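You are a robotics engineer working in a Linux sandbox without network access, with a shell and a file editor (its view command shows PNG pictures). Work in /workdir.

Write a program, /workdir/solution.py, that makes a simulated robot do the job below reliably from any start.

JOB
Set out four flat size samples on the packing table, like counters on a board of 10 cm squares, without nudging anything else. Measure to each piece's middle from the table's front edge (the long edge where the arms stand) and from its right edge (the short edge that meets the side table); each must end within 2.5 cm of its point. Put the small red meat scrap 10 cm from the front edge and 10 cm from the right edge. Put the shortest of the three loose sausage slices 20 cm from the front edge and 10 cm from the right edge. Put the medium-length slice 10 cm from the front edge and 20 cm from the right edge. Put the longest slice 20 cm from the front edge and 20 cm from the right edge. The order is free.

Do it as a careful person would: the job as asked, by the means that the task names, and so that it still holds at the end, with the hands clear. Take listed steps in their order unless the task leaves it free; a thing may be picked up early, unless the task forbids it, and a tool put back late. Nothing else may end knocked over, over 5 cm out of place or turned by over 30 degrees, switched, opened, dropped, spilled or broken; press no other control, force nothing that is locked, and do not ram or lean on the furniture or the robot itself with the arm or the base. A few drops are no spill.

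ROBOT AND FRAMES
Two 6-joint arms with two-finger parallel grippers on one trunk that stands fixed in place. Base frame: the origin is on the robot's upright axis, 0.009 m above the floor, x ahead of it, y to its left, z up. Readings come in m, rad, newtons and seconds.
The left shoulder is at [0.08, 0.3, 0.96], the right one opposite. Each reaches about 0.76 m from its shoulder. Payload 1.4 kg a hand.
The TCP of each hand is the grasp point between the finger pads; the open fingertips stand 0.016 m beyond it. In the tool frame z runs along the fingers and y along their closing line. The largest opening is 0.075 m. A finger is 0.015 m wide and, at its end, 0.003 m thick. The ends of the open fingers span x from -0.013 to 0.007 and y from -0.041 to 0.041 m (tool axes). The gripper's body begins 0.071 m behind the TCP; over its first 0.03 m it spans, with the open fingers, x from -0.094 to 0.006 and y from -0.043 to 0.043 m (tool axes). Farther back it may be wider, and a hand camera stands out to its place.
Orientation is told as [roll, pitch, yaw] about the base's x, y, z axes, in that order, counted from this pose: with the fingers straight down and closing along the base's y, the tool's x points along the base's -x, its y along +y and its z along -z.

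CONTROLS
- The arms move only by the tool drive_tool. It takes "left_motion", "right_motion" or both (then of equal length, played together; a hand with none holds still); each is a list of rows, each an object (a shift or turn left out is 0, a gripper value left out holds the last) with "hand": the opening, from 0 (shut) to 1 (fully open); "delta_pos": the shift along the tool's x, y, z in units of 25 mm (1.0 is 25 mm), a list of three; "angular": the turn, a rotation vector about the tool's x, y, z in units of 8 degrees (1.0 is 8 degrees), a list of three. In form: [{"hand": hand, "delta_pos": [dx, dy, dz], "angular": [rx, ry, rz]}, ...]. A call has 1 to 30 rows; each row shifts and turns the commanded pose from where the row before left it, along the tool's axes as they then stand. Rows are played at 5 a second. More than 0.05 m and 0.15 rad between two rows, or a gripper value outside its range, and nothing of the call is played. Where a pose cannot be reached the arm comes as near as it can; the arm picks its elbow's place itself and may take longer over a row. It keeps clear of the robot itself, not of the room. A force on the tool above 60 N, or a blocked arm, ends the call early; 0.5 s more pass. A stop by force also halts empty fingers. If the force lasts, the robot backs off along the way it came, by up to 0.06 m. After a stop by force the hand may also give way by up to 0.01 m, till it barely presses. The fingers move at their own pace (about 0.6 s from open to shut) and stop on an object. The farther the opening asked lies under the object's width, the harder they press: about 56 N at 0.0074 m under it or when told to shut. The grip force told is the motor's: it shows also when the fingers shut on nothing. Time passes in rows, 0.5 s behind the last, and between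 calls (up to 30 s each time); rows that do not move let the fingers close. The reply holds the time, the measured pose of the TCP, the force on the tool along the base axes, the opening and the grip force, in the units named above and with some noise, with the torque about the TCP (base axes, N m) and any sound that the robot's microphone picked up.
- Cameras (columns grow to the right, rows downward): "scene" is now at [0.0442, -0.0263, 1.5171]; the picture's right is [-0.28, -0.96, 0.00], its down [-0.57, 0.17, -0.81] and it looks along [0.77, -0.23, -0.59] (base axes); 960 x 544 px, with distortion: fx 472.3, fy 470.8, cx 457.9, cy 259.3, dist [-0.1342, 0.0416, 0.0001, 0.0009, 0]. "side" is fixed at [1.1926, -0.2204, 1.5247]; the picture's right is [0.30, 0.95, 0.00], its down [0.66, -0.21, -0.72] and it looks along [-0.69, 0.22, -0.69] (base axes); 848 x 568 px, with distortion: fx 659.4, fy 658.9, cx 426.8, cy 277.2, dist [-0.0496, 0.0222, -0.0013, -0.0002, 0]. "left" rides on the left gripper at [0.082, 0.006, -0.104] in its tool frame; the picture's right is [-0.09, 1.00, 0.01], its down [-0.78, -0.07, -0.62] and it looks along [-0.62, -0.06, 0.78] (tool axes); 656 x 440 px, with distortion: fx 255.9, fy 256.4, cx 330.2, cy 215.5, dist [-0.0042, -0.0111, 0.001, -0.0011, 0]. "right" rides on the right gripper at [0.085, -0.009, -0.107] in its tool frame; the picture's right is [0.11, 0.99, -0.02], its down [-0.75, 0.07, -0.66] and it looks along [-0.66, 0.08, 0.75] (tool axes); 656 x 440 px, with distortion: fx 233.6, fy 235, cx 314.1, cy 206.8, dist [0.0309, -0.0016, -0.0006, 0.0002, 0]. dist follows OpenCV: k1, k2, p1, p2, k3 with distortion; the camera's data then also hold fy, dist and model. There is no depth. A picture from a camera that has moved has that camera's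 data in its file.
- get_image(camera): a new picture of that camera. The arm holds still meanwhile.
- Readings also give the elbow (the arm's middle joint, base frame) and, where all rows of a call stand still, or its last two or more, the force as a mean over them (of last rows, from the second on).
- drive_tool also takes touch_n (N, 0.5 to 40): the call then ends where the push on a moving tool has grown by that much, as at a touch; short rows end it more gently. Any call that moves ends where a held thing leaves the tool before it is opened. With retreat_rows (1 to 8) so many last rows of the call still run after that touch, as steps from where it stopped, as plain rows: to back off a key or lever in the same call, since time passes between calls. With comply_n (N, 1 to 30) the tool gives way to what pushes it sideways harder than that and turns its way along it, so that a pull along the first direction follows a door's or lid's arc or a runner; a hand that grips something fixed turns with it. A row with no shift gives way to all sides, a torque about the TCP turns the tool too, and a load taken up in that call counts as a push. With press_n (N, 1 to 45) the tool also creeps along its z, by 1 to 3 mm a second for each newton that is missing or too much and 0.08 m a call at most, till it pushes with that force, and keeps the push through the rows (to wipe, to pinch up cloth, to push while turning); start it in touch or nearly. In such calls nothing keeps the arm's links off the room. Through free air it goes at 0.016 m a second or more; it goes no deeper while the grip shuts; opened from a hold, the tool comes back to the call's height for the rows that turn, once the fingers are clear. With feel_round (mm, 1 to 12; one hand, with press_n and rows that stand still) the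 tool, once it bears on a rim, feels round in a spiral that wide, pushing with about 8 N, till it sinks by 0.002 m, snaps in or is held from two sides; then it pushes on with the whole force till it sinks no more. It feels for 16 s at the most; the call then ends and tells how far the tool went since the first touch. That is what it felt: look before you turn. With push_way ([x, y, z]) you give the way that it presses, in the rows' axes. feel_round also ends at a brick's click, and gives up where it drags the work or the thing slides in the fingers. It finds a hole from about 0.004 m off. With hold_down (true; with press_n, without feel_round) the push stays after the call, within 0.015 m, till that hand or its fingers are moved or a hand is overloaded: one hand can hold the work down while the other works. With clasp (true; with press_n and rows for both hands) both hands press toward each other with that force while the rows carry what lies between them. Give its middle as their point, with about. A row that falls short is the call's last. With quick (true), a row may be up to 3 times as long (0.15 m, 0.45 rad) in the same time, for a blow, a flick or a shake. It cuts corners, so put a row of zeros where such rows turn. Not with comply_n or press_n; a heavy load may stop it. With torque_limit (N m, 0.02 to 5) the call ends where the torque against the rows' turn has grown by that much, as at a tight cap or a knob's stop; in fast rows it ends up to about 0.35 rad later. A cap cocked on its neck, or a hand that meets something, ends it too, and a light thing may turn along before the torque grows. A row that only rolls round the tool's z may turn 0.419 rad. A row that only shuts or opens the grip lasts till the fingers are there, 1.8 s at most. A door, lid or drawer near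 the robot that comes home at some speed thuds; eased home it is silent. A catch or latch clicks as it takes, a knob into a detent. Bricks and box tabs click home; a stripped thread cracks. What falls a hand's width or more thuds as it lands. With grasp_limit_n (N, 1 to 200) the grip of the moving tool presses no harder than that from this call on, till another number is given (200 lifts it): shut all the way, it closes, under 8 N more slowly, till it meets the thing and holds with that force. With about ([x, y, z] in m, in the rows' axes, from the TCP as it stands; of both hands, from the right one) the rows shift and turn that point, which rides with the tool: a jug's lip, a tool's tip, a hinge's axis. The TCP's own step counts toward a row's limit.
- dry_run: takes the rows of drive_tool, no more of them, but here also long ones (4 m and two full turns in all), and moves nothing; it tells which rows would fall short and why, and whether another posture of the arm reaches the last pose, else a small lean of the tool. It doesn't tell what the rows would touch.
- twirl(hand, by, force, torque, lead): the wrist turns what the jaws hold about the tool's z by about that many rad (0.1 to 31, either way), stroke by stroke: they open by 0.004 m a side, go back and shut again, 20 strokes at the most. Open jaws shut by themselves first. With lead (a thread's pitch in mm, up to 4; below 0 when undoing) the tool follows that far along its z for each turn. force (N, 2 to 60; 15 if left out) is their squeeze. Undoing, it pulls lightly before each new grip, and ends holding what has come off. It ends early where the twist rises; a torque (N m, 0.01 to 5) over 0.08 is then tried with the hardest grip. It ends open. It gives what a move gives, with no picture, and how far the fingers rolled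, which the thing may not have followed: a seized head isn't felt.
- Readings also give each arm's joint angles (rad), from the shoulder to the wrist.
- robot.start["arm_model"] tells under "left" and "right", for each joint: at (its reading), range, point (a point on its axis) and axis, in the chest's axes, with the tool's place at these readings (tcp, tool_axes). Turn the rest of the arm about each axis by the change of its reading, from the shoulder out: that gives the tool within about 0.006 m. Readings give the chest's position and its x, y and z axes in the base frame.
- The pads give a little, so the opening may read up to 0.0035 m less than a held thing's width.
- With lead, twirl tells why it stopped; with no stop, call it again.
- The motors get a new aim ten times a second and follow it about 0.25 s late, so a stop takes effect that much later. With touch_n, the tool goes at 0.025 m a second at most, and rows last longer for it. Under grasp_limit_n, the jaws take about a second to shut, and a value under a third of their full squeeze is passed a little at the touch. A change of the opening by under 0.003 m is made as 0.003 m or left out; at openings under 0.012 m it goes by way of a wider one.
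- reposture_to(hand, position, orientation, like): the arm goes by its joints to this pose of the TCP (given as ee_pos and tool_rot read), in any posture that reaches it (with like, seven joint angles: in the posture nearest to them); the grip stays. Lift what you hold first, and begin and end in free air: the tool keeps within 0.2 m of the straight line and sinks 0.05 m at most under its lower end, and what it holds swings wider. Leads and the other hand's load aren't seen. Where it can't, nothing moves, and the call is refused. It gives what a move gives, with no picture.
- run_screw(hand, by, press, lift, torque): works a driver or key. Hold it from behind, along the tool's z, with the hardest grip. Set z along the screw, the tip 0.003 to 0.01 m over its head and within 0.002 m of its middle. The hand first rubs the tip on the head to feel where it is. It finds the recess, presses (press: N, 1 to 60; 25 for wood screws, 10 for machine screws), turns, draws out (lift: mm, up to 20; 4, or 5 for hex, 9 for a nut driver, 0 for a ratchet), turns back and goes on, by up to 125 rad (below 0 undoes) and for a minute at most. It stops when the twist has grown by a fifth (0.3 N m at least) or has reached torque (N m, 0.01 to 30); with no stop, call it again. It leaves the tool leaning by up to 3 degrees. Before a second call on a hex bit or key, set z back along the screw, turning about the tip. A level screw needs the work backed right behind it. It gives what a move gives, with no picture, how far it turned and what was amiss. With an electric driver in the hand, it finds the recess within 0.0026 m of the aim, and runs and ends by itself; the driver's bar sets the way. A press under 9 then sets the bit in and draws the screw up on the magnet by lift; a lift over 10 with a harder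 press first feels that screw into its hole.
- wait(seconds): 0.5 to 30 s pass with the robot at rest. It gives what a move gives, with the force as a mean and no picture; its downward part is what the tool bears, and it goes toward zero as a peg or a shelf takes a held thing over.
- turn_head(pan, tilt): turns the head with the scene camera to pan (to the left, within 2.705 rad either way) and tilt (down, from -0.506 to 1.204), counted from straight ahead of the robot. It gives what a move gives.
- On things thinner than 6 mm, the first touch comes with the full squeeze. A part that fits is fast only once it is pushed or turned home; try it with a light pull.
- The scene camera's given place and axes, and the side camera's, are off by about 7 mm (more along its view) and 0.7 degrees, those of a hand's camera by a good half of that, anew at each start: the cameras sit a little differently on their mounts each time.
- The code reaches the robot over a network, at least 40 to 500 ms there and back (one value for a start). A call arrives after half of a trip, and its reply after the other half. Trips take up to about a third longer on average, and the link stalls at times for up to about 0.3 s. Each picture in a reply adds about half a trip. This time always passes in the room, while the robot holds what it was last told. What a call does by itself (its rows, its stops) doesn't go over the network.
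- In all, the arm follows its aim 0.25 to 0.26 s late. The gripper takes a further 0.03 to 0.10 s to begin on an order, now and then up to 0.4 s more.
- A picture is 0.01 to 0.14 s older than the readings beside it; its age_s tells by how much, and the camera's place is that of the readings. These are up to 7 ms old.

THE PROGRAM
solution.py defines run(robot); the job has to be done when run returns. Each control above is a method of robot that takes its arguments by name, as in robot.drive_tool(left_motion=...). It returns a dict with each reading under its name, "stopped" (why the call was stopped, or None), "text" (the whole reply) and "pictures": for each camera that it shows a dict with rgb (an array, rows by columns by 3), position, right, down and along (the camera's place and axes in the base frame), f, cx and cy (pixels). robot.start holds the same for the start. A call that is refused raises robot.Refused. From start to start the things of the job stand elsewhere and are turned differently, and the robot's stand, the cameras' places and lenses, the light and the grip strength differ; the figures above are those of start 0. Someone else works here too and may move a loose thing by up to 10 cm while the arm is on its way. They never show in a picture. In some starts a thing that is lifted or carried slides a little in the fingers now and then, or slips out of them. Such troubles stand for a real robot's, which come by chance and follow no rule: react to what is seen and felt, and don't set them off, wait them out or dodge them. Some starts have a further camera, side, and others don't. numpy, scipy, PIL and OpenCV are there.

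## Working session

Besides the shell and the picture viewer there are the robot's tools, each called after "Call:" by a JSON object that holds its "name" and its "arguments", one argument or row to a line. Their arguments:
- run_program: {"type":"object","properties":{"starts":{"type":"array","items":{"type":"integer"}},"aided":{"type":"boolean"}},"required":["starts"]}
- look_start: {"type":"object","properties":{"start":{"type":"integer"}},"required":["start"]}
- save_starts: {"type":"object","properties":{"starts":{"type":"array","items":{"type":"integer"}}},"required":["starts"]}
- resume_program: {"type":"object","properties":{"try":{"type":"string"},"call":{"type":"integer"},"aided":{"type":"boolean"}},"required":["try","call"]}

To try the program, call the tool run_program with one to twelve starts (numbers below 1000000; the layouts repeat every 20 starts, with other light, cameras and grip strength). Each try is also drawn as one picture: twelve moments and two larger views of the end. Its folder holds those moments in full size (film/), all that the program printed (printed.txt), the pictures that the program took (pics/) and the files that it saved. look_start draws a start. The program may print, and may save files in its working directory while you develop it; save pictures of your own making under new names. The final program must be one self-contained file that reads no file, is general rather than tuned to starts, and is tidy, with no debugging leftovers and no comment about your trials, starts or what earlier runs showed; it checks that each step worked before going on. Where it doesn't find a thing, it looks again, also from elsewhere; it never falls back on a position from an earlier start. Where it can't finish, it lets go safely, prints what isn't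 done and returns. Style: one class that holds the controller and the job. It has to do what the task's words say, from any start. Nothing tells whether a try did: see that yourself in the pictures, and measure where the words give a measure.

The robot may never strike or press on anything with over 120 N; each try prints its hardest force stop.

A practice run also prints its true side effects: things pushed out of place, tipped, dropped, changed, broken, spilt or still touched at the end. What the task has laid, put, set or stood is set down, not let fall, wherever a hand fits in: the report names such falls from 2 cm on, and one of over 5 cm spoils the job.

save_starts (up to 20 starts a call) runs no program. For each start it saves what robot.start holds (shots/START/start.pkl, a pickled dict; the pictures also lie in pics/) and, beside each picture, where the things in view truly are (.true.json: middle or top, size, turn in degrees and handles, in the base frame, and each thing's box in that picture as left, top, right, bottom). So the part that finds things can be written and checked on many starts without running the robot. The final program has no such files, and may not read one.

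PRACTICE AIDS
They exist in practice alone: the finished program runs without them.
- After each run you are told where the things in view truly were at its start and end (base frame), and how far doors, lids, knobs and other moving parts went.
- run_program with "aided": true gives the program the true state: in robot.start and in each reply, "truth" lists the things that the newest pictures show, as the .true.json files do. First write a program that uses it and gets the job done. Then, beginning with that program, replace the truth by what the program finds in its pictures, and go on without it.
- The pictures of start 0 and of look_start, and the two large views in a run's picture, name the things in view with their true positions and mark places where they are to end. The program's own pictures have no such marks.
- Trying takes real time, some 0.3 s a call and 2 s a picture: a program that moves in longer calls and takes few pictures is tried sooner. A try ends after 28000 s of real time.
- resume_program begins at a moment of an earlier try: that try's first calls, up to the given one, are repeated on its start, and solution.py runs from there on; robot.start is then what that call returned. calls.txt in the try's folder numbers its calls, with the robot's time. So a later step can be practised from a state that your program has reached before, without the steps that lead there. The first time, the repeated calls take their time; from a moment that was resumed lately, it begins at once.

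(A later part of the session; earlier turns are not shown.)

```bash
cd /workdir && sed -n 420,900p main.py
```

```text
        along = (dx * np.cos(piece.heading) + dy * np.sin(piece.heading)) / (piece.length / 2 + margin)
        across = (dy * np.cos(piece.heading) - dx * np.sin(piece.heading)) / (piece.width / 2 + margin)
        mask |= along ** 2 + across ** 2 <= 1
    return mask


def find_clutter(view, pieces):
    """The cells of the planning map under things other than the pieces, found by their outlines."""
    light = cv2.GaussianBlur(np.log(view.rgb.mean(2, dtype=np.float32) + 10), (0, 0), 1.0)
    edges = np.nan_to_num(sample(view, np.hypot(*np.gradient(light)), grid(0 * UP, np.eye(3), PLAN_SPAN, PLAN_SPAN)))
    inner = np.outer(PLAN_SPAN > 0.035, PLAN_SPAN > 0.035)
    marks = (edges > max(0.028, 4 * np.median(edges[inner]))) & inner & ~oval_mask(pieces, PLAN_SPAN, 0.01)
    labels, _ = ndimage.label(ndimage.binary_closing(marks, iterations=2), np.ones((3, 3)))
    clutter = np.zeros(marks.shape, np.uint8)
    for label in np.nonzero(np.bincount(labels.ravel())[1:] > 150)[0] + 1:
        cv2.fillConvexPoly(clutter, cv2.convexHull(np.argwhere(labels == label)[:, ::-1].astype(np.int32)), 1)
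    return clutter > 0


def find_fingertip(view, light, side):
    """Where the dark finger at this y ends, as seen on the plane of its flat face; or None."""
    zs, ys = np.arange(-0.015, 0.05, 0.00025), np.arange(-0.02, 0.02, 0.00025)
    origin = np.array([TIP[0], side, 0])
    patch = sample(view, light, grid(origin, np.eye(3)[:, [2, 1]], zs, ys))
    for contrast in (0.7, 0.55, 0.4, 0.28):
        labels, _ = ndimage.label(patch < np.nanpercentile(patch[:20], 10) + contrast)
        rows, columns = np.nonzero(labels == np.bincount(labels[:20].ravel())[1:].argmax() + 1)
        end, neck = rows > rows.max() - 10, rows > rows.max() - 45
        if 50 < rows.max() < len(zs) - 10 and np.ptp(ys[columns[end]]) < 0.006 and np.ptp(ys[columns[neck]]) < 0.013:
            return origin + [0, ys[columns[end]].mean(), zs[rows.max()]]
    return None


def find_camera_offset(view, opening):
    """How far a hand's camera sits off its given place (tool frame), by the fingertips; or None."""
    light = np.log(view.rgb.mean(2, dtype=np.float32) + 10)
    span = opening + 0.003
    tips = [find_fingertip(view, light, side * span / 2) for side in (-1, 1)]
    if any(tip is None for tip in tips):
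        return None
    apart = tips[1] - tips[0]
    if abs(apart[2]) > 0.003 or abs(span / apart[1] - 1) > 0.2:
        return None
    return TIP - view.place - span / apart[1] * (np.mean(tips, 0) - view.place)


# ---------------------------------------------------------------- the job

class SampleLayout:
    """Controller for both arms and the job itself."""

    def __init__(self, robot):
        self.robot = robot
        self.reading = robot.start
        self.chest = np.array(robot.start["chest position"])
        self.arms = {}
        for hand in HANDS:
            camera = as_view(robot.start["pictures"][hand])
            reframe(camera, *self.read_pose(hand))
            offset = find_camera_offset(camera, robot.start[f"{hand}_width"])
            self.arms[hand] = SimpleNamespace(
                model=robot.start["arm_model"][hand],
                command=self.read_pose(hand),   # the pose last sent to the arm
                bend=np.zeros(7),               # true joint angles less read ones
                bend_doubt=np.diag(PLAY ** 2),  # their covariance
                shift=np.zeros(3),              # true place less reckoned place, table frame
                doubt=FIRST_DOUBT,              # how far the shift may be off
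                attitude=None,                  # the true tool axes last asked for
                housing=camera.place - 0.014 * camera.axes[:, 2],
                camera_offsets=[] if offset is None else [offset],
                sightings=[], low=False, pinching=False)
        self.corner, self.axes = np.zeros(3), np.eye(3)
        self.head = None
        self.pieces = {}
        self.sizes = {}
        self.clutter = None

    # ------------------------------------------------------------ the whole job

    def run(self):
        tries = dict.fromkeys(GOALS, 0)
        try:
            for hand in HANDS:
                self.park(hand)
            self.survey()
            while sum(tries.values()) < MOST_MOVES and (move := self.next_move(tries)):
                name, spot, grip = move
                try:
                    self.straddle(self.pieces[name], spot, grip)
                    self.pinch(grip.hand, self.pieces[name], tries[name])
                    self.place(self.pieces[name], spot, grip)
                except (Setback, self.robot.Refused) as setback:
                    print(f"Setback with the {name}: {setback}.")
                tries[name] += 1
                self.withdraw(grip.hand)
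                self.survey()
        except (Setback, self.robot.Refused) as setback:
            print(f"Stopped: {setback}.")
        self.report()

    def miss(self, name):
        return np.linalg.norm(self.pieces[name].at[:2] - GOALS[name])

    def report(self):
        for name in GOALS:
            if name not in self.pieces:
                print(f"Not done: the {name} was not found.")
            elif self.miss(name) > ALLOWED_MISS:
                print(f"Not done: the {name} lies {100 * self.miss(name):.1f} cm from its point.")
            else:
                print(f"The {name} lies {100 * self.miss(name):.1f} cm from its point.")

    def next_move(self, tries):
        """The piece to move next, where to and with which grip; None if there is nothing to do."""
        due = [name for name in GOALS if name in self.pieces
               and self.miss(name) > min(AIMED_MISS + 0.001 * tries[name], ALLOWED_MISS)]

        def blocked(name):
            others = [self.pieces[other] for other in due if other != name]
            goal, size = np.r_[GOALS[name], 0], self.pieces[name].length
            return any(np.linalg.norm(border(other, other.at, other.heading) - goal, axis=1).min() < 0.3 * size + 0.01
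                       or np.linalg.norm(other.at - goal) < 0.03 for other in others)

        for name in sorted(due, key=lambda name: (blocked(name), tries[name] // 3)):
            piece = self.pieces[name]
            spots = [] if blocked(name) else [np.r_[GOALS[name], 0]]
            for spot in spots + self.waiting_spots(piece):
                grip = self.plan_grip(piece, spot, HANDS)
                if grip is not None:
                    return name, spot, grip
        return None

    # ------------------------------------------------------------ picking and placing

    def straddle(self, piece, spot, grip):
        """Sets the open fingertips on the table on either side of the piece's middle."""
        hand = grip.hand
        arm = self.arms[hand]
        arm.sightings = []
        self.reach_out(hand, self.lookout(piece, grip, 0.075), grip.tool, max(grip.opening, 0.05))
        self.sight(hand, piece)
        better = self.plan_grip(piece, spot, [hand])
        if better is None:
            raise Setback("it is out of reach")
        vars(grip).update(vars(better))
        arm.low = True
        self.glide(hand, self.lookout(piece, grip, 0.04), grip.tool, grip.opening)
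        self.sight(hand, piece)
        for _ in range(4):
            self.settle(hand, grip.tip + 0.02 * UP, grip.tool)
            self.touch_down(hand, grip.tip, grip.tool)
            self.sight(hand, piece, touching=True)
            off = (self.tip_pose(hand)[0] - grip.tip) @ turn(grip.yaw * UP)
            if abs(off[0]) < 0.002 + 0.08 * piece.length and abs(off[1]) < grip.margin - 0.002:
                grip.offset = (piece.at - self.tip_pose(hand)[0]) @ turn(grip.yaw * UP) * [1, 0, 0]
                self.glide(hand, grip.tip - 0.006 * UP, grip.tool, free=False)
                return
            self.rise(hand, 0.018)
        raise Setback("the fingers did not come down round it")

    def pinch(self, hand, piece, tries):
        """Closes the jaws a little into a soft piece, or by millimetres until they hold a firm one."""
        self.arms[hand].pinching = True
        if not piece.firm:
            self.jaws(hand, piece.width + 0.012, piece.width, PINCHES[min(tries, len(PINCHES) - 1)] * piece.width)
            return
        span = extent(piece, self.hand_yaw(hand) + np.pi / 2)
        for opening in np.arange(1.2 * span + 0.001, 0.003, -0.001):
            self.jaws(hand, opening + 0.004, opening)
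            if self.reading[f"{hand}_finger_force"] > GRIP_FORCE:
                return
        raise Setback("the fingers closed on nothing")

    def place(self, piece, spot, grip):
        """Carries the held piece low to its spot, sets it on the table and lets go."""
        hand = grip.hand
        release = self.plan_release(piece, spot, grip)
        height = self.carrying_height(piece, grip, release)
        self.rise(hand, 0.014)
        self.check_hold(piece, grip)
        self.rise(hand, height)
        self.glide(hand, release.tip + height * UP, release.tool, stride=0.012)
        self.check_hold(piece, grip)
        self.settle(hand, release.tip + 0.014 * UP, release.tool)
        self.touch_down(hand, release.tip, release.tool)
        self.let_go(hand)

    def let_go(self, hand):
        width = self.reading[f"{hand}_width"]
        self.jaws(hand, width + 0.005, 1.4 * width + 0.01)
        self.arms[hand].pinching = False

    def withdraw(self, hand):
        """Sets down whatever the hand may still hold, lifts it straight off the table and parks it."""
        arm = self.arms[hand]
        if arm.pinching:
            with suppress(Setback):
                self.touch_down(hand, self.tip_pose(hand)[0] * [1, 1, 0], arm.attitude)
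            self.let_go(hand)
        if arm.low:
            self.rise(hand, 0.03)
            self.rise(hand, 0.075, stride=0.025)
            arm.low = False
        self.park(hand)

    # ------------------------------------------------------------ planning

    def obstacles(self, moved):
        """Height and distance map of everything that the hand has to keep off."""
        def layer(height, mask):
            outside, inside = (cv2.distanceTransform(part.astype(np.uint8), cv2.DIST_L2, 5) for part in (~mask, mask))
            return height, (outside - inside).clip(-500, 500) * PLAN_STEP

        x, y = np.meshgrid(PLAN_SPAN, PLAN_SPAN, indexing="ij")
        others = oval_mask([piece for piece in self.pieces.values() if piece is not moved], PLAN_SPAN)
        depth = ndimage.distance_transform_edt(self.clutter) * PLAN_STEP
        rim = (x > -0.008) & (np.minimum(x, y) < RIM_WIDTH / 2)
        return [layer(PIECE_HEIGHT, others), layer(RIM_HEIGHT, rim), layer(0.018, self.clutter),
                layer(0.045, depth > 0.04), layer(0.1, (y < -0.04) & (x > 0))]

    def hand_clearance(self, hand, obstacles, tips, tools, openings):
        """For each pose, how far the fingers and body, and how far the camera, stay from obstacles."""
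        shut, spread = (np.vstack(hand_parts(opening)) for opening in (0.0, 1.0))
        points = shut - TIP + np.reshape(openings, (-1, 1, 1)) * (spread - shut)
        points = tips[:, None] + points @ tools.transpose(0, 2, 1)
        housing = tips + tools @ (self.arms[hand].housing - TIP)
        return (clearance(obstacles, points).min(1),
                np.minimum(clearance(obstacles, housing), housing[:, 2]) - 0.018)

    def crowding(self, hand, obstacles, tips, tools, openings):
        """A cost for poses that bring the hand near obstacles; infinite where it would hit one."""
        fingers, camera = self.hand_clearance(hand, obstacles, tips, tools, openings)
        cost = 6 * shortfall(fingers, 0.016) + 6 * shortfall(camera, 0.02)
        return np.where((fingers > -0.003) & (camera > 0), cost, np.inf)

    def reachable(self, hand, tips, tools, spare=0.08):
        return self.joints_for(hand, tips, tools, spare)[1]

    def plan_grip(self, piece, spot, hands):
        """The best way to pinch the piece such that the same hand and tilt can lay it on the spot."""
        obstacles = self.obstacles(piece)
        yaw, tilt = (part.ravel() for part in np.meshgrid(YAWS, TILTS))
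        tools = attitude(yaw, tilt)
        behind = 0.006 * (1 - tilt / np.radians(50))[:, None] * level_way(yaw)
        askew = (piece.heading - yaw + np.pi / 2) % np.pi - np.pi / 2
        span = extent(piece, yaw + np.pi / 2)
        best = None
        for hand in hands:
            usable = self.reachable(hand, piece.at - behind + 0.022 * UP, tools)
            if not usable.any():
                continue
            landing = np.where(self.reachable(hand, spot - behind + 0.022 * UP, tools),
                               self.crowding(hand, obstacles, spot - behind, tools, piece.width + 0.016), np.inf)
            landing = np.repeat(landing.reshape(len(TILTS), -1).min(1), len(YAWS))
            for margin in (0.013, 0.009, 0.006):
                opening = np.minimum(span + 2 * margin, OPENING)
                cost = (self.crowding(hand, obstacles, piece.at - behind, tools, opening) + landing
                        + 4 * shortfall((opening - span) / 2, 0.013) + 2.5 * np.sin(askew) ** 2
                        + (tilt / np.radians(42)) ** 4 + 0.1 * yaw ** 2)
                cost[~usable | (opening < span + 0.008)] = np.inf
                i = cost.argmin()
                if cost[i] < (np.inf if best is None else best.cost):
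                    best = SimpleNamespace(cost=cost[i], hand=hand, yaw=yaw[i], tilt=tilt[i], tool=tools[i],
                                           tip=piece.at - behind[i], opening=opening[i], askew=askew[i],
                                           margin=(opening[i] - span[i]) / 2)
        return best

    def lookout(self, piece, grip, height):
        """A place at this height from which the hand sees all of the piece, as far as there is room."""
        places = grip.tip + height * (UP - np.array([0.8, 0.4, 0])[:, None] * level_way(grip.yaw))
        room = self.hand_clearance(grip.hand, self.obstacles(piece), places, np.tile(grip.tool, (3, 1, 1)), OPENING)
        return places[np.minimum(np.min(room, 0), 0.015).argmax()]

    def plan_release(self, piece, spot, grip):
        """The hand's pose that lays the held piece on the spot, turned to leave room all round."""
        hand = grip.hand
        obstacles = self.obstacles(piece)
        now = self.hand_yaw(hand)
        yaw = now + np.radians(np.arange(-120, 121, 4.0))
        tools = attitude(yaw, np.full_like(yaw, grip.tilt))
        tips = spot - turn(yaw[:, None] * UP) @ grip.offset
        outline = border(piece, spot, yaw + grip.askew / 2)
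        cost = (self.crowding(hand, obstacles, tips, tools, self.reading[f"{hand}_width"] + 0.016)
                + 6 * shortfall(clearance(obstacles, outline).min(1), 0.025) + 0.5 * (yaw - now) ** 2)
        for name, other in self.pieces.items():
            if other is not piece and self.miss(name) > ALLOWED_MISS:
                apart = np.linalg.norm(outline - np.r_[GOALS[name], 0], axis=2).min(1)
                cost += 3 * shortfall(apart - other.length / 2, 0.025)
        cost[~self.reachable(hand, tips + 0.018 * UP, tools, spare=0.06)] = np.inf
        i = cost.argmin()
        if not np.isfinite(cost[i]):
            raise Setback("the hand cannot lay it there")
        return SimpleNamespace(tip=tips[i], tool=tools[i], yaw=yaw[i])

    def carrying_height(self, piece, grip, release):
        """The lowest height at which the hand and the piece clear everything on their way."""
        obstacles = self.obstacles(piece)
        share = np.linspace(0, 1, 25)
        start = self.tip_pose(grip.hand)[0] * [1, 1, 0]
        yaw = self.hand_yaw(grip.hand) + share * (release.yaw - self.hand_yaw(grip.hand))
        tools = attitude(yaw, np.full_like(yaw, grip.tilt))
        for height in np.arange(0.016, 0.045, 0.004):
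            tips = start + share[:, None] * (release.tip - start) + height * UP
            outline = border(piece, tips + turn(yaw[:, None] * UP) @ grip.offset, yaw + grip.askew / 2)
            room = self.hand_clearance(grip.hand, obstacles, tips, tools, self.reading[f"{grip.hand}_width"])
            if min(np.min(room), clearance(obstacles, outline).min()) > 0.011:
                break
        return height

    def waiting_spots(self, piece):
        """Free places for a piece that cannot go to its point in one move."""
        x, y = np.meshgrid(np.arange(0.06, 0.25, 0.02), np.arange(0.05, 0.3, 0.02))
        spots = np.c_[x.ravel(), y.ravel(), np.zeros(x.size)]
        cost = 6 * shortfall(clearance(self.obstacles(piece), spots), piece.length / 2 + 0.02)
        for name, other in self.pieces.items():
            if other is not piece:
                apart = np.linalg.norm(spots[:, :2] - GOALS[name], axis=1)
                cost += 3 * shortfall(apart, (piece.length + other.length) / 2)
        cost[np.linalg.norm(spots - piece.at, axis=1) < 0.04] = np.inf
        return list(spots[np.argsort(cost)[:3]])

    # ------------------------------------------------------------ seeing with the head

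    def head_view(self, pan, tilt):
        if self.head is None or np.abs(np.subtract(self.head, (pan, tilt))).max() > 0.05:
            self.head = (float(pan), float(min(tilt, 1.15)))
            self.reading = self.robot.turn_head(pan=self.head[0], tilt=self.head[1])
            self.reading = self.robot.wait(seconds=0.5)
        view = as_view(self.robot.get_image(camera="scene")["pictures"]["scene"])
        level(view)
        return view

    def look_at_corner(self, aside):
        """A head picture of the work area, in the table frame, which it sets anew; or None."""
        if self.clutter is None:
            for pan, tilt in ((0, 0.9), (-0.45, 0.85), (0.45, 0.85)):
                frame = find_corner(self.head_view(pan + aside[0], tilt + aside[1]), BENCH_HEIGHT)
                if frame is not None:
                    self.corner, self.axes = frame
                    break
            else:
                return None
        x, y, z = self.corner + self.axes @ [0.18, 0.15, 0] - [0.03, 0, 1.5]
        view = self.head_view(np.arctan2(y, x) + aside[0], np.arctan2(-z, np.hypot(x, y)) + aside[1])
        frame = find_corner(view, BENCH_HEIGHT)
        if frame is None:
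            return None
        self.corner, self.axes = frame
        reframe(view, *frame)
        return view

    def look_from_above(self, place):
        """A picture from the nearer hand held high over this place; or None."""
        if self.clutter is None:
            return None
        hand = "left" if (self.corner + self.axes @ place)[1] > 0 else "right"
        self.reach_out(hand, place + 0.13 * UP, attitude(0.0, np.radians(-10)), OPENING)
        view = self.hand_view(hand)
        self.park(hand)
        return view

    def survey(self):
        """Maps the table with the arms parked; looks again from elsewhere for what is missing."""
        self.pieces = {}
        for aside in ((0, 0), (0.3, 0.15), (-0.3, -0.15)):
            if len(self.pieces) < len(GOALS) and (view := self.look_at_corner(aside)):
                found, clutter = self.find_pieces(view)
                if len(found) >= len(self.pieces):
                    self.pieces, self.clutter = found, clutter
        for place in np.array([[0.07, 0.09, 0], [0.07, 0.28, 0]]):
            if len(self.pieces) < len(GOALS) and (view := self.look_from_above(place)):
                for name, piece in self.find_pieces(view)[0].items():
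                    if all(np.linalg.norm(piece.at - other.at) > other.width / 2 for other in self.pieces.values()):
                        self.pieces.setdefault(name, piece)

    def find_pieces(self, view):
        """The loose pieces by name, and the map of all else. Patches are cut up only while a piece is missing."""
        found = {}
        for least in REDNESS:
            patches = sorted(red_patches(view, 0.4 * PIECE_HEIGHT, least), key=lambda patch: -patch.bulge)
            covered = ndimage.binary_erosion(find_clutter(view, patches), iterations=3)
            patches = [p for p in patches if not covered[tuple(((p.at[:2] - PLAN_SPAN[0]) / PLAN_STEP).astype(int))]]
            for count in range(len(patches) + 1):
                cut_up = [part for patch in patches[:count] for part in patch.parts] + patches[count:]
                found = max(found, self.name_pieces(cut_up), key=len)
            if len(found) == len(GOALS):
                break
        if not self.sizes and all(name in found for name in SLICES):
            self.sizes = {name: found[name].area for name in SLICES}
        for name, piece in found.items():
            piece.firm = name == SCRAP
        return found, find_clutter(view, found.values())

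    def name_pieces(self, patches):
        """Names the slices by their lengths at first sight, and by their sizes from then on."""
        patches = sorted((p for p in patches if p.whole), key=lambda p: -p.redness)
        slices = [p for p in patches if 0.035 < p.length < 0.14 and 0.014 < p.width < 0.055 and p.oval > 0.88][:3]
        slices = sorted((p for p in slices if p.redness > 0.65 * slices[0].redness), key=lambda p: p.length)
        found = dict(zip(SLICES, slices)) if len(slices) == 3 and not self.sizes else {}
        for patch in slices if self.sizes else ():
            unlike, name = min((abs(np.log(patch.area / size)), name) for name, size in self.sizes.items())
            if unlike < 0.25:
                found[name] = patch
        scraps = [p for p in patches if p.length < 0.03 and p.width > 0.004]
        return {**found, SCRAP: scraps[0]} if scraps else found

    # ------------------------------------------------------------ seeing with a hand

    def hand_view(self, hand):
        """A picture from the hand, in the table frame.

        Each one also refines the camera's place on the hand (by the fingertips) and the hand's
        true attitude (by the room's lines).
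        """
        arm = self.arms[hand]
        self.reading = self.robot.wait(seconds=0.5)
        view = as_view(self.robot.get_image(camera=hand)["pictures"][hand])
        tcp, tool = self.read_pose(hand)
        reframe(view, tcp, tool)
        opening = self.reading[f"{hand}_width"]
        offset = find_camera_offset(view, opening) if opening > 0.04 else None
        if offset is not None:
            if not arm.camera_offsets:
                arm.sightings = []
            arm.camera_offsets.append(offset)
        if arm.camera_offsets:
            view.place = view.place + np.median(arm.camera_offsets, 0)
        for part in hand_parts(opening):
            cv2.fillConvexPoly(view.hidden, cv2.convexHull(project(view, part).astype(np.int32)), 1)

        normals, lengths = line_planes(view)
        twist = square_up(normals, lengths, self.tip_pose(hand)[1].T, (9, 9, 9))
        if twist is not None:
            self.learn_bend(hand, self.axes @ self.tip_pose(hand)[1] @ turn_vector(twist))
        tip, tool = self.tip_pose(hand)
        reframe(view, TIP - tool.T @ tip, tool.T)
        return view

    def learn_bend(self, hand, twist):
        """A Kalman step: shares out among the joints by how much the hand is seen turned (base axes)."""
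        arm = self.arms[hand]
        effect = forward_kinematics(arm.model, self.joints(hand)[None] + arm.bend)[2][0, 3:]
        doubt = arm.bend_doubt + np.diag((0.15 * PLAY) ** 2)
        spread = effect @ doubt @ effect.T + np.diag(np.radians([0.4, 0.4, 1.5]) ** 2)
        gain = doubt @ effect.T @ np.linalg.inv(spread) / max(1, twist @ np.linalg.solve(spread, twist) / 16)
        arm.bend, arm.bend_doubt = arm.bend + gain @ twist, doubt - gain @ effect @ doubt

    def sight(self, hand, target, touching=False):
        """Finds the pieces in a hand picture and works out from them where the hand truly is."""
        arm = self.arms[hand]
        view = self.hand_view(hand)
        patches = [red_patches(view, OUTLINE_HEIGHT, least) for least in REDNESS]
        fade = 0.35 if touching else 0.6
        arm.sightings = [(fade * rows, fade * sums) for rows, sums in arm.sightings]
        seen = False
        for piece in [target] if touching else self.pieces.values():
            choices = patches if piece is target else [[patch for patch in patches[0] if patch.whole]]
            match = recognise(piece, choices, view.place, 0.015 + 2 * arm.doubt)
            if match is None:
                continue
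            point, image = match + OUTLINE_HEIGHT * UP
            way = image - view.place
            error = 0.0015 if piece is target else 0.001 + 0.02 * np.linalg.norm(way)
            sideways = (np.eye(3) - np.outer(way, way) / (way @ way)) / error
            arm.sightings.append((sideways, sideways @ (point - view.place + arm.shift)))
            seen |= piece is target
        trust = np.diag([1 / arm.doubt, 1 / arm.doubt, 1 / (0.0001 if touching else arm.doubt / 2)])
        rows, sums = map(np.concatenate, zip(*arm.sightings, (trust, trust @ arm.shift)))
        shift = np.linalg.lstsq(rows, sums, rcond=None)[0]
        arm.resid = rows @ shift - sums
        if not seen or np.abs(rows @ shift - sums).max() > 4:
            arm.shift, arm.doubt = arm.shift * [0.5, 0.5, 1], FIRST_DOUBT
            raise Setback("the pieces do not lie as they were mapped")
        arm.shift = shift
        if touching:
            arm.doubt = 0.006

    def check_hold(self, piece, grip):
        """Makes sure that the lifted piece is in the fingers: by feel if it is firm, else by sight."""
        hand = grip.hand
        if piece.firm and self.reading[f"{hand}_finger_force"] > GRIP_FORCE / 2:
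```

```bash
cd /workdir && sed -n 900,1063p main.py; echo ------; cat dev_tail.py; echo -----; cat exp_tail.py; cat ed.py; cat dbg.sh; cat ana.py
```

```text
        if piece.firm and self.reading[f"{hand}_finger_force"] > GRIP_FORCE / 2:
            return
        view = self.hand_view(hand)
        tip = self.tip_pose(hand)[0]
        for patch in red_patches(view, tip[2] + OUTLINE_HEIGHT, REDNESS[0]):
            ahead, aside = ((patch.cells - tip[:2]) @ turn(self.hand_yaw(hand) * UP)[:2, :2] - grip.offset[:2]).T
            between_fingers = (np.abs(aside) < piece.width / 3) & (np.abs(ahead) < piece.length / 2)
            if between_fingers.any() and ahead.min() > -piece.length / 2 - 0.015:
                self.arms[hand].held = ahead.min() + piece.length / 2
                return
        raise Setback("it is not between the fingers")

    # ------------------------------------------------------------ moving

    def read_pose(self, hand):
        """TCP and tool axes as the motors read them, in the base frame."""
        tool = Rotation.from_euler("xyz", self.reading[f"{hand}_tool_rot"]).as_matrix() @ FINGERS_DOWN
        return np.array(self.reading[f"{hand}_ee_pos"]), tool

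    def true_arm(self, hand):
        """The arm's model with its bend allowed for, and the base frame's place of that model's origin."""
        arm = self.arms[hand]
        at = np.array(arm.model["at"])
        read, bent = forward_kinematics(arm.model, np.array([at, at + arm.bend]))[0]
        return {**arm.model, "at": at - arm.bend}, self.chest + read - bent

    def tip_pose(self, hand):
        """Where the fingertips truly are and the true tool axes, in the table frame."""
        arm = self.arms[hand]
        model, root = self.true_arm(hand)
        angles = self.joints(hand)[None]
        (tcp,), (tool,), _ = forward_kinematics(model, angles)
        rounding = self.read_pose(hand)[0] - self.chest - forward_kinematics(arm.model, angles)[0][0]
        return self.axes.T @ (root + tcp + rounding + tool @ TIP - self.corner) + arm.shift, self.axes.T @ tool

    def hand_yaw(self, hand):
        closing = self.tip_pose(hand)[1][:, 1]
        return np.arctan2(-closing[0], closing[1])

    def joints_for(self, hand, tips, tools, spare=0.02):
        """What the joints have to read for true poses of the fingertips, and which of them are in reach."""
        model, root = self.true_arm(hand)
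        tcps = self.corner + (tips - tools @ TIP - self.arms[hand].shift) @ self.axes.T
        return inverse_kinematics(model, tcps - root, self.axes @ tools, spare)

    def joints(self, hand):
        return np.array(self.reading[f"{hand}_joint angles"])

    def play(self, hand, rows):
        """Plays rows. False if the robot broke off because its hold loosened; any other stop is a setback."""
        for first in range(0, len(rows), 30):
            self.reading = self.robot.drive_tool(**{f"{hand}_motion": rows[first:first + 30]})
            stop = self.reading["stopped"] or "out of reach" in self.reading["text"] and "the arm fell short"
            if stop:
                self.arms[hand].command = self.read_pose(hand)
                if "left the tool" in stop:
                    return False
                raise Setback(stop)
        return True

    def jaws(self, hand, *openings):
        """Sets the jaws to each opening in turn and lets them come to rest."""
        rows = [{"hand": float(min(opening / OPENING, 1))} for opening in openings + 3 * openings[-1:]]
        if not self.play(hand, rows):
            self.play(hand, rows[-3:])

    def drive(self, hand, path, opening=None, free=True):
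        """Follows rows of joint angles, leading each joint by as much as friction holds it back.

        What is still missed after a move through free air is allowed for in the next one.
        """
        arm = self.arms[hand]
        at, led = self.joints(hand), []
        for angles in path:
            way = np.sign(angles - at) * (np.abs(angles - at) > 0.002)
            at = np.where(way, angles, at)
            led.append(angles + way * FRICTION)
        tcps, tools, _ = forward_kinematics(arm.model, np.array(led + [path[-1]]))
        *poses, aim = zip(tcps + self.chest, tools)
        rows = [] if opening is None else [{"hand": float(opening / OPENING)}]
        for pose in poses:
            for tcp, tool in zip(*between(arm.command, pose, steps_needed(arm.command, pose, 0.045, 0.14))):
                last_tcp, last_tool = arm.command
                rows.append({"delta_pos": (last_tool.T @ (tcp - last_tcp) / 0.025).tolist(),
                             "angular": (np.degrees(turn_vector(last_tool.T @ tool)) / 8).tolist()})
                arm.command = tcp, tool
        if not self.play(hand, rows):
            return False
        tcp, tool = self.read_pose(hand)
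        arm.lag = tcp - aim[0]
        if free:
            arm.command = (arm.command[0] + 0.3 * (tcp - aim[0]),
                           turn(0.3 * turn_vector(tool @ aim[1].T)) @ arm.command[1])
        return True

    def glide(self, hand, tip, tool, opening=None, stride=0.025, free=True):
        """Moves the fingertips straight to a true pose."""
        self.arms[hand].attitude = tool
        for _ in range(3):
            start, end = self.tip_pose(hand), (tip, tool)
            poses = between(start, end, steps_needed(start, end, stride, 4 * stride))
            if self.drive(hand, self.joints_for(hand, *poses)[0], opening, free):
                return

    def settle(self, hand, tip, tool):
        """Moves the fingertips to a pose, and again while they stand off it."""
        for _ in range(4):
            miss = tip - self.tip_pose(hand)[0]
            if np.linalg.norm(miss[:2]) < 0.0025 and abs(miss[2]) < 0.006:
                return
            self.glide(hand, tip, tool, stride=0.012)

    def rise(self, hand, height, stride=0.006):
        """Lifts the fingertips straight up to about this height."""
        tip, tool = self.tip_pose(hand)[0], self.arms[hand].attitude
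        for _ in range(3):
            if self.tip_pose(hand)[0][2] < height - 0.004:
                self.glide(hand, np.r_[tip[:2], height], tool, stride=stride)

    def touch_down(self, hand, tip, tool):
        """Lowers the fingertips in short steps until they stop following, and leaves them pressing lightly."""
        arm = self.arms[hand]
        for depth in np.arange(0.002, 0.035, 0.003):
            before = self.tip_pose(hand)[0][2]
            self.glide(hand, tip - depth * UP, tool, stride=0.005, free=False)
            height = self.tip_pose(hand)[0][2]
            if before - height < 0.001 and height + depth > 0.005:
                if height > 0.004 + arm.doubt:
                    arm.doubt = FIRST_DOUBT
                    raise Setback("the fingers met something above the table")
                arm.shift = arm.shift - height * UP
                return
        raise Setback("the table was not felt")

    def swing(self, hand, end, opening=None):
        """Moves through free air to these joint angles, all joints turning evenly."""
        start = self.joints(hand)
        poses = zip(*forward_kinematics(self.arms[hand].model, np.array([start, end]))[:2])
        count = max(steps_needed(*poses, 0.03, 0.1), int(np.abs(end - start).max() / 0.15))
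        self.drive(hand, np.linspace(start, end, count + 1)[1:], opening)

    def folded(self, hand, bearing):
        """Joint angles with the arm drawn in and the hand high, facing the given way."""
        model = self.arms[hand].model
        tcp = (self.chest + model["point"][0]) * [1, 1, 0] + 0.26 * level_way(bearing) + (BENCH_HEIGHT + 0.17) * UP
        return inverse_kinematics(model, tcp[None] - self.chest, attitude(bearing, np.radians(15))[None], 0.02)[0][0]

    def bearing(self, hand, place):
        way = place - self.chest - self.arms[hand].model["point"][0]
        return np.arctan2(way[1], way[0])

    def reach_out(self, hand, tip, tool, opening):
        """From the parked pose: turns toward the place first, then stretches out to it."""
        self.swing(hand, self.folded(hand, self.bearing(hand, self.corner + self.axes @ tip)), opening)
        self.swing(hand, self.joints_for(hand, tip[None], tool[None])[0][0])

    def park(self, hand):
        """Draws the lifted arm in and turns it aside, out of the head's view."""
        self.swing(hand, self.folded(hand, self.bearing(hand, self.read_pose(hand)[0])))
        self.swing(hand, self.folded(hand, HANDS[hand] * np.radians(55)))


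def run(robot):
    SampleLayout(robot).run()
------


SIDE = False
MOST_MOVES = 9
import functools, traceback
np.set_printoptions(precision=1, suppress=True, linewidth=200)
_log = open('debug.txt', 'w')
def _p(*a): print(*a, file=_log, flush=True)
_n = [0]
def _wrap(name, after):
    f = getattr(SampleLayout, name)
    @functools.wraps(f)
    def g(self, *a, **k):
        try:
            r = f(self, *a, **k)
        except Exception as e:
            _p('  !!', name, repr(e)); raise
        _p('%5.1f #%d' % (self.reading['t'], _n[0]), name, *after(self, r, *a, **k))
        return r
    setattr(SampleLayout, name, g)
def _tip(s, h): 
    t, R = s.tip_pose(h)
    return 'tip', t * 1000, 'lag', s.arms[h].lag * 1000, 'w %.1f f %.1f' % (s.reading[h + '_width'] * 1000, s.reading[h + '_finger_force']), 'tilt %.0f roll %.1f' % (np.degrees(np.arccos(-R[2, 2])), np.degrees(R[2, 1]))
_wrap('survey', lambda s, r: ['corner', s.corner * 1000] + ['\n     %s %s %.0fx%.0f h%.0f oval %.2f red %.2f' % (n, p.at[:2] * 1000, p.length * 1000, p.width * 1000, np.degrees(p.heading), p.oval, p.redness) for n, p in s.pieces.items()])
_wrap('plan_grip', lambda s, r, *a: [None] if r is None else [r.hand, 'cost %.1f yaw %.0f tilt %.0f open %.0f' % (r.cost, np.degrees(r.yaw), np.degrees(r.tilt), r.opening * 1000), 'tip', r.tip * 1000, 'to', a[1][:2] * 1000])
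_wrap('plan_release', lambda s, r, *a: [r.tip * 1000, 'yaw %.0f' % np.degrees(r.yaw)])
_wrap('carrying_height', lambda s, r, *a: [round(r * 1000)])
_wrap('sight', lambda s, r, h, *a, **k: ['shift', s.arms[h].shift * 1000, 'bend', np.degrees(s.arms[h].bend[3:]), 'n', len(s.arms[h].sightings), 'res %.1f' % np.abs(s.arms[h].resid).max(), 'cam', len(s.arms[h].camera_offsets), *_tip(s, h)[:2]])
_wrap('check_hold', lambda s, r, p, g: [s.reading[g.hand + '_width'], s.reading[g.hand + '_finger_force'], 'end %.0f' % (1000 * vars(s.arms[g.hand]).pop('held', np.nan))])
_wrap('touch_down', lambda s, r, h, *a: ['shift', s.arms[h].shift * 1000, *_tip(s, h)])
for _m in ('glide', 'jaws'):
    _wrap(_m, lambda s, r, h, *a, **k: _tip(s, h))
class _R:
    def __init__(s, r): s._r = r; s.start = r.start; s.Refused = r.Refused
    def __getattr__(s, n):
        f = getattr(s._r, n)
        def g(*a, **k):
            _n[0] += 1
            r = f(*a, **k)
            if n == 'drive_tool':
                h = 'left' if 'left_motion' in k else 'right'
                print(_n[0], len(k[h + '_motion']), r['t'], r[h + '_ee_pos'], r[h + '_tool_rot'], r[h + '_ft_force'], r[h + '_width'], r[h + '_finger_force'], [l for l in r['text'].split('\n') if not l.startswith(('left_', 'right_', 't:', 'chest', 'head', 'right joints', 'left joints'))], file=_calls, flush=True)
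            return r
        return g
_calls = open('drive.txt', 'w')
def run(robot):
    SampleLayout(_R(robot)).run()
-----

def run(robot):
    global TILTS
    s = SampleLayout(_R(robot)); out = open('exp.txt', 'w')
    rng = np.random.default_rng(int(abs(robot.start['pictures']['scene']['f']) * 1000))
    for hand in HANDS: s.park(hand)
    def true():
        t = [t for t in robot.get_image(camera='scene')['truth'] if 'scrap' in t['name']]
        return t[0] if t else dict(tilt=-1, centre=[0, 0, 0], yaw=0)
    def j(w, lim, n=1):
        r = s.reading = robot.drive_tool(**{hand + '_motion': [{'hand': w / 75}] * n}, grasp_limit_n=lim)
        if r['stopped']: s.arms[hand].command = s.read_pose(hand)
        return wf() + ('!' if r['stopped'] else '')
    def wf(): return '%.1f/%.1f' % (s.reading[hand + '_width'] * 1000, s.reading[hand + '_finger_force'])
    s.survey(); t0 = true()
    for k in range(16):
        if SCRAP not in s.pieces: print('lost', t0, file=out, flush=True); break
        piece = s.pieces[SCRAP]; spot = np.array([0.09, 0.12, 0]) + rng.uniform(-0.01, 0.01, 3) * [1, 1, 0]
        tilt, mode, press, fwd = rng.choice([6, 18, 30]), rng.choice(['lim', 'pos']), rng.choice([6, 14]), rng.choice([0, 2])
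        TILTS = np.radians(np.arange(tilt, 49, 3)) if k == 0 else np.radians([tilt])
        grip = s.plan_grip(piece, spot, HANDS)
        if grip is None: continue
        hand = grip.hand; log = ''
        try:
            s.straddle(piece, spot, grip)
            s.glide(hand, grip.tip - press / 1000 * UP + fwd / 1000 * level_way(grip.yaw), grip.tool, free=False)
            log = 'off %.1f askew %.0f tru %.0f | ' % (grip.offset[0] * 1000, np.degrees(grip.askew), (t0['yaw'] - np.degrees(grip.yaw + np.arctan2(s.axes[1, 0], s.axes[0, 0])) + 90) % 180 - 90)
            s.arms[hand].pinching = True
            j(extent(piece, grip.yaw + np.pi / 2) * 1000 + 9, 200)
            log += (j(3, 3, 5) if mode == 'lim' or t0['tilt'] > 45 and t0['tilt'] < 135 else j(7.5, 200, 4)) + ' z %.1f' % (s.tip_pose(hand)[0][2] * 1000)
            s.rise(hand, 0.014); log += ' up ' + wf()
            yaw = np.arctan2(*(s.corner[1::-1] + [0.12 - 0.3 * HANDS[hand], 0.03])) + rng.uniform(-0.6, 0.2); tool = attitude(yaw, grip.tilt)
            s.glide(hand, spot + 0.016 * UP, tool, stride=0.012); log += ' end ' + wf()
            s.touch_down(hand, spot, tool); w = s.reading[hand + '_width'] * 1000; f = s.reading[hand + '_finger_force']
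            j(w + 5, 200); j(w + 12, 200)
            if w < 6.5 and f > 1.5:
                s.glide(hand, spot + 0.012 * UP + 0.022 * level_way(yaw + np.pi / 2), tool, stride=0.004); log += ' swipe'
            s.arms[hand].pinching = False
        except Setback as e:
            log += ' SETBACK ' + str(e)[:30]
        s.withdraw(hand); s.survey(); t1 = true()
        print(k, 'tilt %.0f' % np.degrees(grip.tilt), mode, 'press', press, 'fwd', fwd, log, '| T', t0['tilt'], t1['tilt'], SCRAP in s.pieces and 'miss %.0f %.0fx%.1f' % (1000 * np.linalg.norm(s.pieces[SCRAP].at - spot), s.pieces[SCRAP].length * 1000, s.pieces[SCRAP].width * 1000), file=out, flush=True)
        t0 = t1
class Ed:
    def __init__(s,p='/workdir/main.py'): s.p=p; s.s=open(p).read()
    def rep(s,a,b,cnt=1):
        assert s.s.count(a)>=1, a
        s.s=s.s.replace(a,b,cnt)
    def cut(s,a,b,new):
        i=s.s.index(a); j=s.s.index(b,i) if b else len(s.s); s.s=s.s[:i]+new+s.s[j:]
    def save(s):
        open(s.p,'w').write(s.s); compile(s.s,s.p,'exec')
        open('/workdir/solution.py','w').write(open('/workdir/main.py').read()+open('/workdir/dev_tail.py').read())
#!/bin/bash
# condensed debug
grep -v -e ' glide ' -e carrying $1/debug.txt | awk '/ jaws /{j=$0; n++; next} {if(j!=""){print j " x" n; j=""; n=0}; print}' | sed -E 's/ +/ /g; s/\[ /[/g; s/ \]/]/g; s/ lag \[[^]]*\] (w.* x[0-9]+)$/ \1/; s/ oval.*//; s/ slice//; s/ cam [0-9]+//' | awk '/^ (sho|med|lon|mea)/{printf "%s;", $0; p=1; next} {if(p)printf "\n"; p=0; print}' | cut -c1-200
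import glob,re,sys,collections, numpy as np
L=[(f.split('start')[1].split('/')[0],l.strip()) for f in glob.glob(sys.argv[1]+'*/exp.txt') for l in open(f)]
C=collections.defaultdict(lambda:[0,0]); F=collections.defaultdict(list)
for s,l in L:
    m=re.search(r'end ([\d.]+)/([\d.]+)',l); T=re.search(r'T (\S+) (\S+)',l)
    ok=bool(m) and float(m[2])>1.2 and float(m[1])>6.4 and 'miss' in l and abs(np.sin(np.radians(float(T[2]))))<0.3
    w=l.split()
    if w[0]=='lost': print(s,l); continue
    for k in ('tilt'+w[2],w[3],'press'+w[5],'fwd'+w[7],'s'+s): C[k][0]+=ok; C[k][1]+=1
    if ok: F[w[3]].append((float(m[1]),float(m[2])))
    else: print(s,l.replace('tilt ','t').replace('press ','p').replace('fwd ','f'))
print(sorted(C.items()))
for k,v in F.items(): print(k,np.percentile(v,[0,25,50,75,100],axis=0).T.round(1).tolist())
```

```bash
cd /workdir && ls runs | tail -20; for d in runs/017*; do echo $d; cat $d/exp.txt | cut -c1-220; done | head -60
```

```text
009_start0
009_start3
010_start0
011_start0
012_start0
013_start0
014_start0
015_start0
016_start12
016_start14
016_start3
016_start7
017_start20
017_start7
018_start10
018_start13
018_start14
018_start19
018_start20
018_start9
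runs/017_start20
runs/017_start7cat: runs/017_start20/exp.txt: No such file or directory
cat: runs/017_start7/exp.txt: No such file or directory
```

```bash
cd /workdir && cat runs/018*/exp.txt | grep ' lim ' | grep 'press 6' | sed 's/tilt /t/; s/press /p/; s/fwd /f/' | cut -c1-160; echo; cat runs/018*/exp.txt | grep ' pos ' | grep 'press 6' | sed 's/tilt /t/; s/press /p/; s/fwd /f/' | cut -c1-160
```

```text
1 t6 lim p6 f0 off 7.4 askew 3 tru 5 | 7.3/37.6 z -0.2 up 7.3/37.3 end 7.3/37.5 | T 0 0 miss 11 14x8.1
8 t18 lim p6 f0 off 2.2 askew -1 tru 5 | 17.4/3.9 z -0.3 up 2.6/0.0 end 2.6/0.1 | T 0 0 miss 17 16x8.3
2 t6 lim p6 f0 off 5.1 askew 1 tru 7 | 17.9/2.3 z -0.3 up 4.2/0.0 end 4.2/0.0 | T 0 0 miss 15 16x8.0
4 t30 lim p6 f0 off 3.8 askew 3 tru 9 | 6.8/6.2 z 0.0 up 6.8/6.5 end 4.2/0.0 | T 0 89 miss 14 16x6.6
0 t30 lim p6 f2 off 1.3 askew -0 tru -14 | 3.4/0.3 z 0.1 up 3.4/0.0 end 3.4/0.1 | T 0 0 miss 143 17x8.7
1 t30 lim p6 f0 off 0.1 askew -0 tru -13 | 6.5/37.6 z 0.9 up 6.5/37.3 end 6.5/37.1 | T 0 1 miss 2 16x8.3
11 t6 lim p6 f2 off 2.9 askew -1 tru -8 | 13.8/1.9 z -0.1 up 2.9/0.1 end 2.9/0.1 | T 1 1 miss 25 17x7.8
14 t30 lim p6 f0 off 2.9 askew -1 tru -11 | 7.3/6.7 z 0.1 up 7.3/7.5 end 7.3/7.3 | T 1 2 miss 5 16x7.4
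15 t18 lim p6 f2 off 1.6 askew -2 tru -8 | 6.5/20.9 z -0.4 up 6.5/21.3 end 6.5/20.9 | T 2 2 miss 4 15x8.7
1 t6 lim p6 f0 off 4.8 askew 1 tru 5 | 8.1/18.8 z 0.3 up 8.1/18.1 end 8.1/17.8 | T 0 0 miss 4 16x7.8
4 t30 lim p6 f0 off 1.0 askew -2 tru 4 | 14.9/3.2 z -0.2 up 4.0/0.1 end 4.0/0.1 | T 0 0 miss 16 15x8.1
5 t30 lim p6 f2 off 3.1 askew -2 tru 6 | 13.9/2.5 z 0.5 up 2.6/0.1 end 2.6/0.1 | T 0 0 miss 20 15x8.1
6 t18 lim p6 f2 off 3.1 askew 2 tru 11 | 13.8/2.0 z 0.0 up 2.3/0.0 end 2.3/0.1 | T 0 0 miss 10 15x8.1
2 t30 lim p6 f0 off 0.7 askew -1 tru -1 | 6.5/6.6 z -0.2 up 6.5/7.0 end 6.5/6.8 | T 1 1 miss 5 12x7.2
4 t18 lim p6 f2 off 3.5 askew 0 tru -1 | 5.8/6.3 z -0.1 up 5.8/6.8 end 5.8/6.6 swipe | T 1 1 miss 3 11x6.2
5 t6 lim p6 f2 off 4.7 askew -0 tru 3 | 6.5/2.4 z -0.7 up 6.5/2.3 end 6.5/2.2 | T 1 1 miss 5 11x6.1
7 t30 lim p6 f0 off 0.7 askew -2 tru 4 | 5.8/7.7 z -0.1 up 5.8/7.4 end 5.8/7.8 swipe | T 1 1 miss 3 10x6.8
9 t30 lim p6 f2 off 1.0 askew 2 tru 5 | 6.1/6.2 z 0.5 up 6.1/6.5 end 6.1/6.0 swipe | T 1 1 miss 0 11x5.4
12 t18 lim p6 f0 off 3.2 askew 2 tru 5 | 6.5/2.0 z -0.2 up 5.8/7.2 end 5.8/7.5 swipe | T 1 1 miss 3 11x5.8
13 t18 lim p6 f0 off 3.3 askew -2 tru -6 | 6.5/3.4 z -0.1 up 6.5/3.3 end 6.5/3.6 | T 1 1 miss 2 11x5.9
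4 t30 lim p6 f2 off -0.5 askew 0 tru 3 | 6.3/30.9 z 0.5 up 6.3/30.8 end 6.3/30.5 swipe | T 0 0 miss 9 14x6.4
5 t30 lim p6 f0 off -0.2 askew 0 tru 2 | 7.6/4.3 z 0.1 up 7.6/4.6 end 7.6/3.8 | T 0 0 miss 1 14x6.7
6 t30 lim p6 f0 off 0.2 askew -2 tru -2 | 8.0/3.0 z -0.2 up 7.8/2.9 end 7.8/3.4 | T 0 0 miss 2 15x6.6
13 t6 lim p6 f2 off 4.6 askew -2 tru -0 | 6.5/7.5 z 0.1 up 6.5/7.0 end 6.5/6.9 | T 0 0 miss 4 13x6.3
14 t30 lim p6 f0 off 0.2 askew -1 tru 2 | 6.5/6.0 z 0.5 up 6.5/6.8 end 6.5/6.8 | T 0 0 miss 1 13x6.1

7 t18 pos p6 f2 off 1.5 askew 2 tru 6 | 7.9/5.9 z -0.2 up 7.7/5.7 end 7.7/5.7 | T 0 0 miss 2 16x7.9
9 t18 pos p6 f2 off 2.8 askew 0 tru 9 | 14.3/0.0! z 1.1 up 7.7/6.5 end 7.7/6.0 | T 0 0 miss 2 16x7.4
11 t18 pos p6 f0 off 3.0 askew 1 tru 8 | 8.4/4.4 z 0.1 up 8.1/3.0 end 8.1/3.5 | T 0 0 miss 1 15x7.0
1 t30 pos p6 f2 off -0.4 askew 2 tru 10 | 8.4/8.8 z 0.2 up 8.4/7.9 end 8.4/7.6 | T 0 0 miss 2 16x8.0
6 t30 pos p6 f0  SETBACK the pieces do not lie as they  | T 89 89 miss 22 16x6.6
7 t6 pos p6 f2 off 4.7 askew 0 tru 7 | 2.3/51.8! z 0.9 up 2.3/52.0 end 2.3/51.7 swipe | T 89 1 miss 7 15x7.1
6 t6 pos p6 f2 off 4.3 askew 1 tru -6 | 7.8/4.3 z 0.2 up 7.8/4.6 end 7.8/4.3 | T 1 1 miss 3 16x8.2
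7 t18 pos p6 f0 off 4.0 askew 1 tru -5 | 9.6/0.1! z 0.6 up 8.1/0.0 end 8.1/0.0 | T 1 1 miss 12 16x7.7
9 t18 pos p6 f2 off 3.3 askew -1 tru 5 | 7.7/29.6 z -0.1 up 7.7/29.3 end 7.7/29.2 | T 0 0 miss 3 15x7.8
10 t6 pos p6 f2 off 4.5 askew -2 tru 7 | 8.5/5.2 z 0.3 up 8.3/4.6 end 8.3/4.6 | T 0 0 miss 3 16x7.5
12 t30 pos p6 f0 off 2.0 askew 0 tru 2 | 8.5/5.5 z -0.0 up 8.4/4.8 end 8.4/4.6 | T 0 0 miss 2 16x8.1
13 t6 pos p6 f2 off 4.4 askew -1 tru 11 | 7.7/31.2 z 0.1 up 7.3/0.1 end 7.3/0.1 | T 0 0 miss 13 15x7.9
15 t18 pos p6 f2 off 1.6 askew 3 tru 13 | 8.3/7.5 z -0.8 up 8.1/6.5 end 8.1/7.1 | T 0 0 miss 1 15x7.4
6 t18 pos p6 f0 off 1.9 askew -2 tru 2 | 6.8/0.8 z 0.2 up 6.8/0.5 end 6.8/0.8 | T 1 1 miss 2 11x6.4
8 t18 pos p6 f0 off 4.1 askew 1 tru 3 | 8.6/0.9 z -0.0 up 8.3/0.0 end 8.3/0.0 | T 1 1 miss 18 12x7.0
14 t6 pos p6 f0 off 5.2 askew 0 tru 6 | 6.8/1.0 z -0.2 up 6.8/0.1 end 6.8/0.4 | T 1 1 miss 6 11x5.4
0 t18 pos p6 f0 off 1.6 askew -4 tru -5 | 8.6/1.6! z -0.2 up 6.9/0.1 end 6.9/0.1 | T 0 0 miss 103 14x7.4
1 t30 pos p6 f2 off -0.3 askew -4 tru -5 | 7.8/3.9 z -0.9 up 7.6/3.7 end 7.6/3.5 | T 0 0 miss 3 13x7.1
3 t18 pos p6 f0 off 3.0 askew -0 tru 2 | 8.0/3.7 z 0.1 up 8.0/2.7 end 8.0/3.2 | T 0 0 miss 4 14x7.1
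10 t18 pos p6 f2 off 1.8 askew 0 tru 4 | 8.0/2.2 z -0.2 up 8.0/1.9 end 8.0/2.8 | T 0 0 miss 2 15x7.9
12 t30 pos p6 f2 off 0.3 askew -0 tru 7 | 7.1/2.1 z 0.1 up 7.1/1.6 end 7.1/1.9 | T 0 0 miss 1 14x6.2
```

```bash
cd /workdir && ls *.py; grep -l plan_grip *.py; cat t12.py; cat an2.py | head -40
```

```text
an1.py
an2.py
an3.py
an4.py
an5.py
an6.py
an7.py
ana.py
base.py
crop.py
dev_tail.py
e1.py
e2.py
e3.py
ed.py
exp_tail.py
head.py
kin.py
main.py
main_v1.py
main_v2.py
main_v3.py
mont.py
pick.py
solution.py
t1.py
t10.py
t11.py
t12.py
t13.py
t2.py
t3.py
t4.py
t5.py
t6.py
t7.py
t8.py
t9.py
tools_show.py
vis.py
z.py
dev_tail.py
e1.py
exp_tail.py
main.py
main_v1.py
main_v2.py
main_v3.py
solution.py
import sys, glob, json, cv2, numpy as np, pickle, time
import main as M, an2
np.set_printoptions(precision=0, suppress=True)
def go(v,s):
    M.level(v); fr=M.find_corner(v,M.BENCH_HEIGHT)
    if fr is None: return None
    M.reframe(v,*fr); f,c=M.SampleLayout.find_pieces(s,v)
    return ' '.join('%s%s %.0fx%.0f a%.0f'%(n[:3],p.at[:2]*1000,p.length*1000,p.width*1000,p.area*1e6) for n,p in f.items())
def new():
    s=M.SampleLayout.__new__(M.SampleLayout); s.sizes={}; return s
if len(sys.argv)==1:
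  for i in range(40):
    r=go(M.as_view(pickle.load(open(f'shots/{i}/start.pkl','rb'))['pictures']['scene']),new())
    print(i, r and ''.join(w[:3]+' ' for w in r.split() if w[:3] in('sho','med','lon','mea')), end='| ')
for d in sys.argv[1:]:
    s=new()
    for f in sorted(glob.glob(d+'/pics/*_scene.png'))[2:]:
        j=json.load(open(f[:-4]+'.json')); j['rgb']=cv2.imread(f)[...,::-1]; print(f[-13:-10],go(M.as_view(j),s))
import cv2,numpy as np,pickle,json,glob
from an1 import *
def project(p,P):
    c=(P-p['position'])@camR(p);z=np.maximum(c[...,2],1e-3);x=c[...,0]/z;y=c[...,1]/z
    k1,k2,p1,p2,k3=p['dist'];r=x*x+y*y;g=1+r*(k1+r*(k2+r*k3))
    return np.stack([p['f']*(x*g+2*p1*x*y+p2*(r+2*x*x))+p['cx'],p['fy']*(y*g+p1*(r+2*y*y)+2*p2*x*y)+p['cy']],-1)
def truth(i):
    T={}
    for c in ['scene','side','right','left']:
        try:t=json.load(open(f'/workdir/shots/{i}/pics/000_{c}.true.json'))
        except FileNotFoundError: continue
        for th in t['things']: T[(th['name'],str(th.get('centre',th.get('top'))))]=th
    T=X.truth(None,{'truth':list(T.values())})
    P=np.array([t['centre'][:2] for t in T[1:]])
    ref=np.array([[0.2765,0.075],[0.2777,0.185],[0.256,0.295]])
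    a=ref-ref.mean(0);b=P-P.mean(0)
    th=np.arctan2((a[:,0]*b[:,1]-a[:,1]*b[:,0]).sum(),(a*b).sum())
    R=rotm([0,0,th]);o=np.r_[P.mean(0)-R[:2,:2]@ref.mean(0),T[0]['foot_top_z'][0]]
    return o,R,T
if __name__=='__main__':
    out=[]
    for i,f in [(0,'runs/003_start0/s1.pkl'),(3,'runs/003_start3/s1.pkl'),(12,'runs/003_start12/s1.pkl'),(14,'runs/003_start14/s1.pkl'),(6,0),(9,0),(17,0),(38,0)]:
        p=pickle.load(open(f or f'shots/{i}/start.pkl','rb'))['pictures']['scene']
        o,R,T=truth(i)
        u,v=np.meshgrid(np.arange(0.42,-0.06,-0.001),np.arange(0.42,-0.07,-0.001),indexing='ij')
        m=project(p,o+np.stack([u,v,0*u+0.025],-1)@R.T).astype(np.float32)
        im=cv2.remap(p['rgb'],m,None,cv2.INTER_CUBIC)[...,::-1].copy()
        im[420,::8]=(0,255,0);im[::8,420]=(0,255,0);out.append(im)
    cv2.imwrite('z.png',np.vstack([np.hstack(out[:4]),np.hstack(out[4:])]))
```

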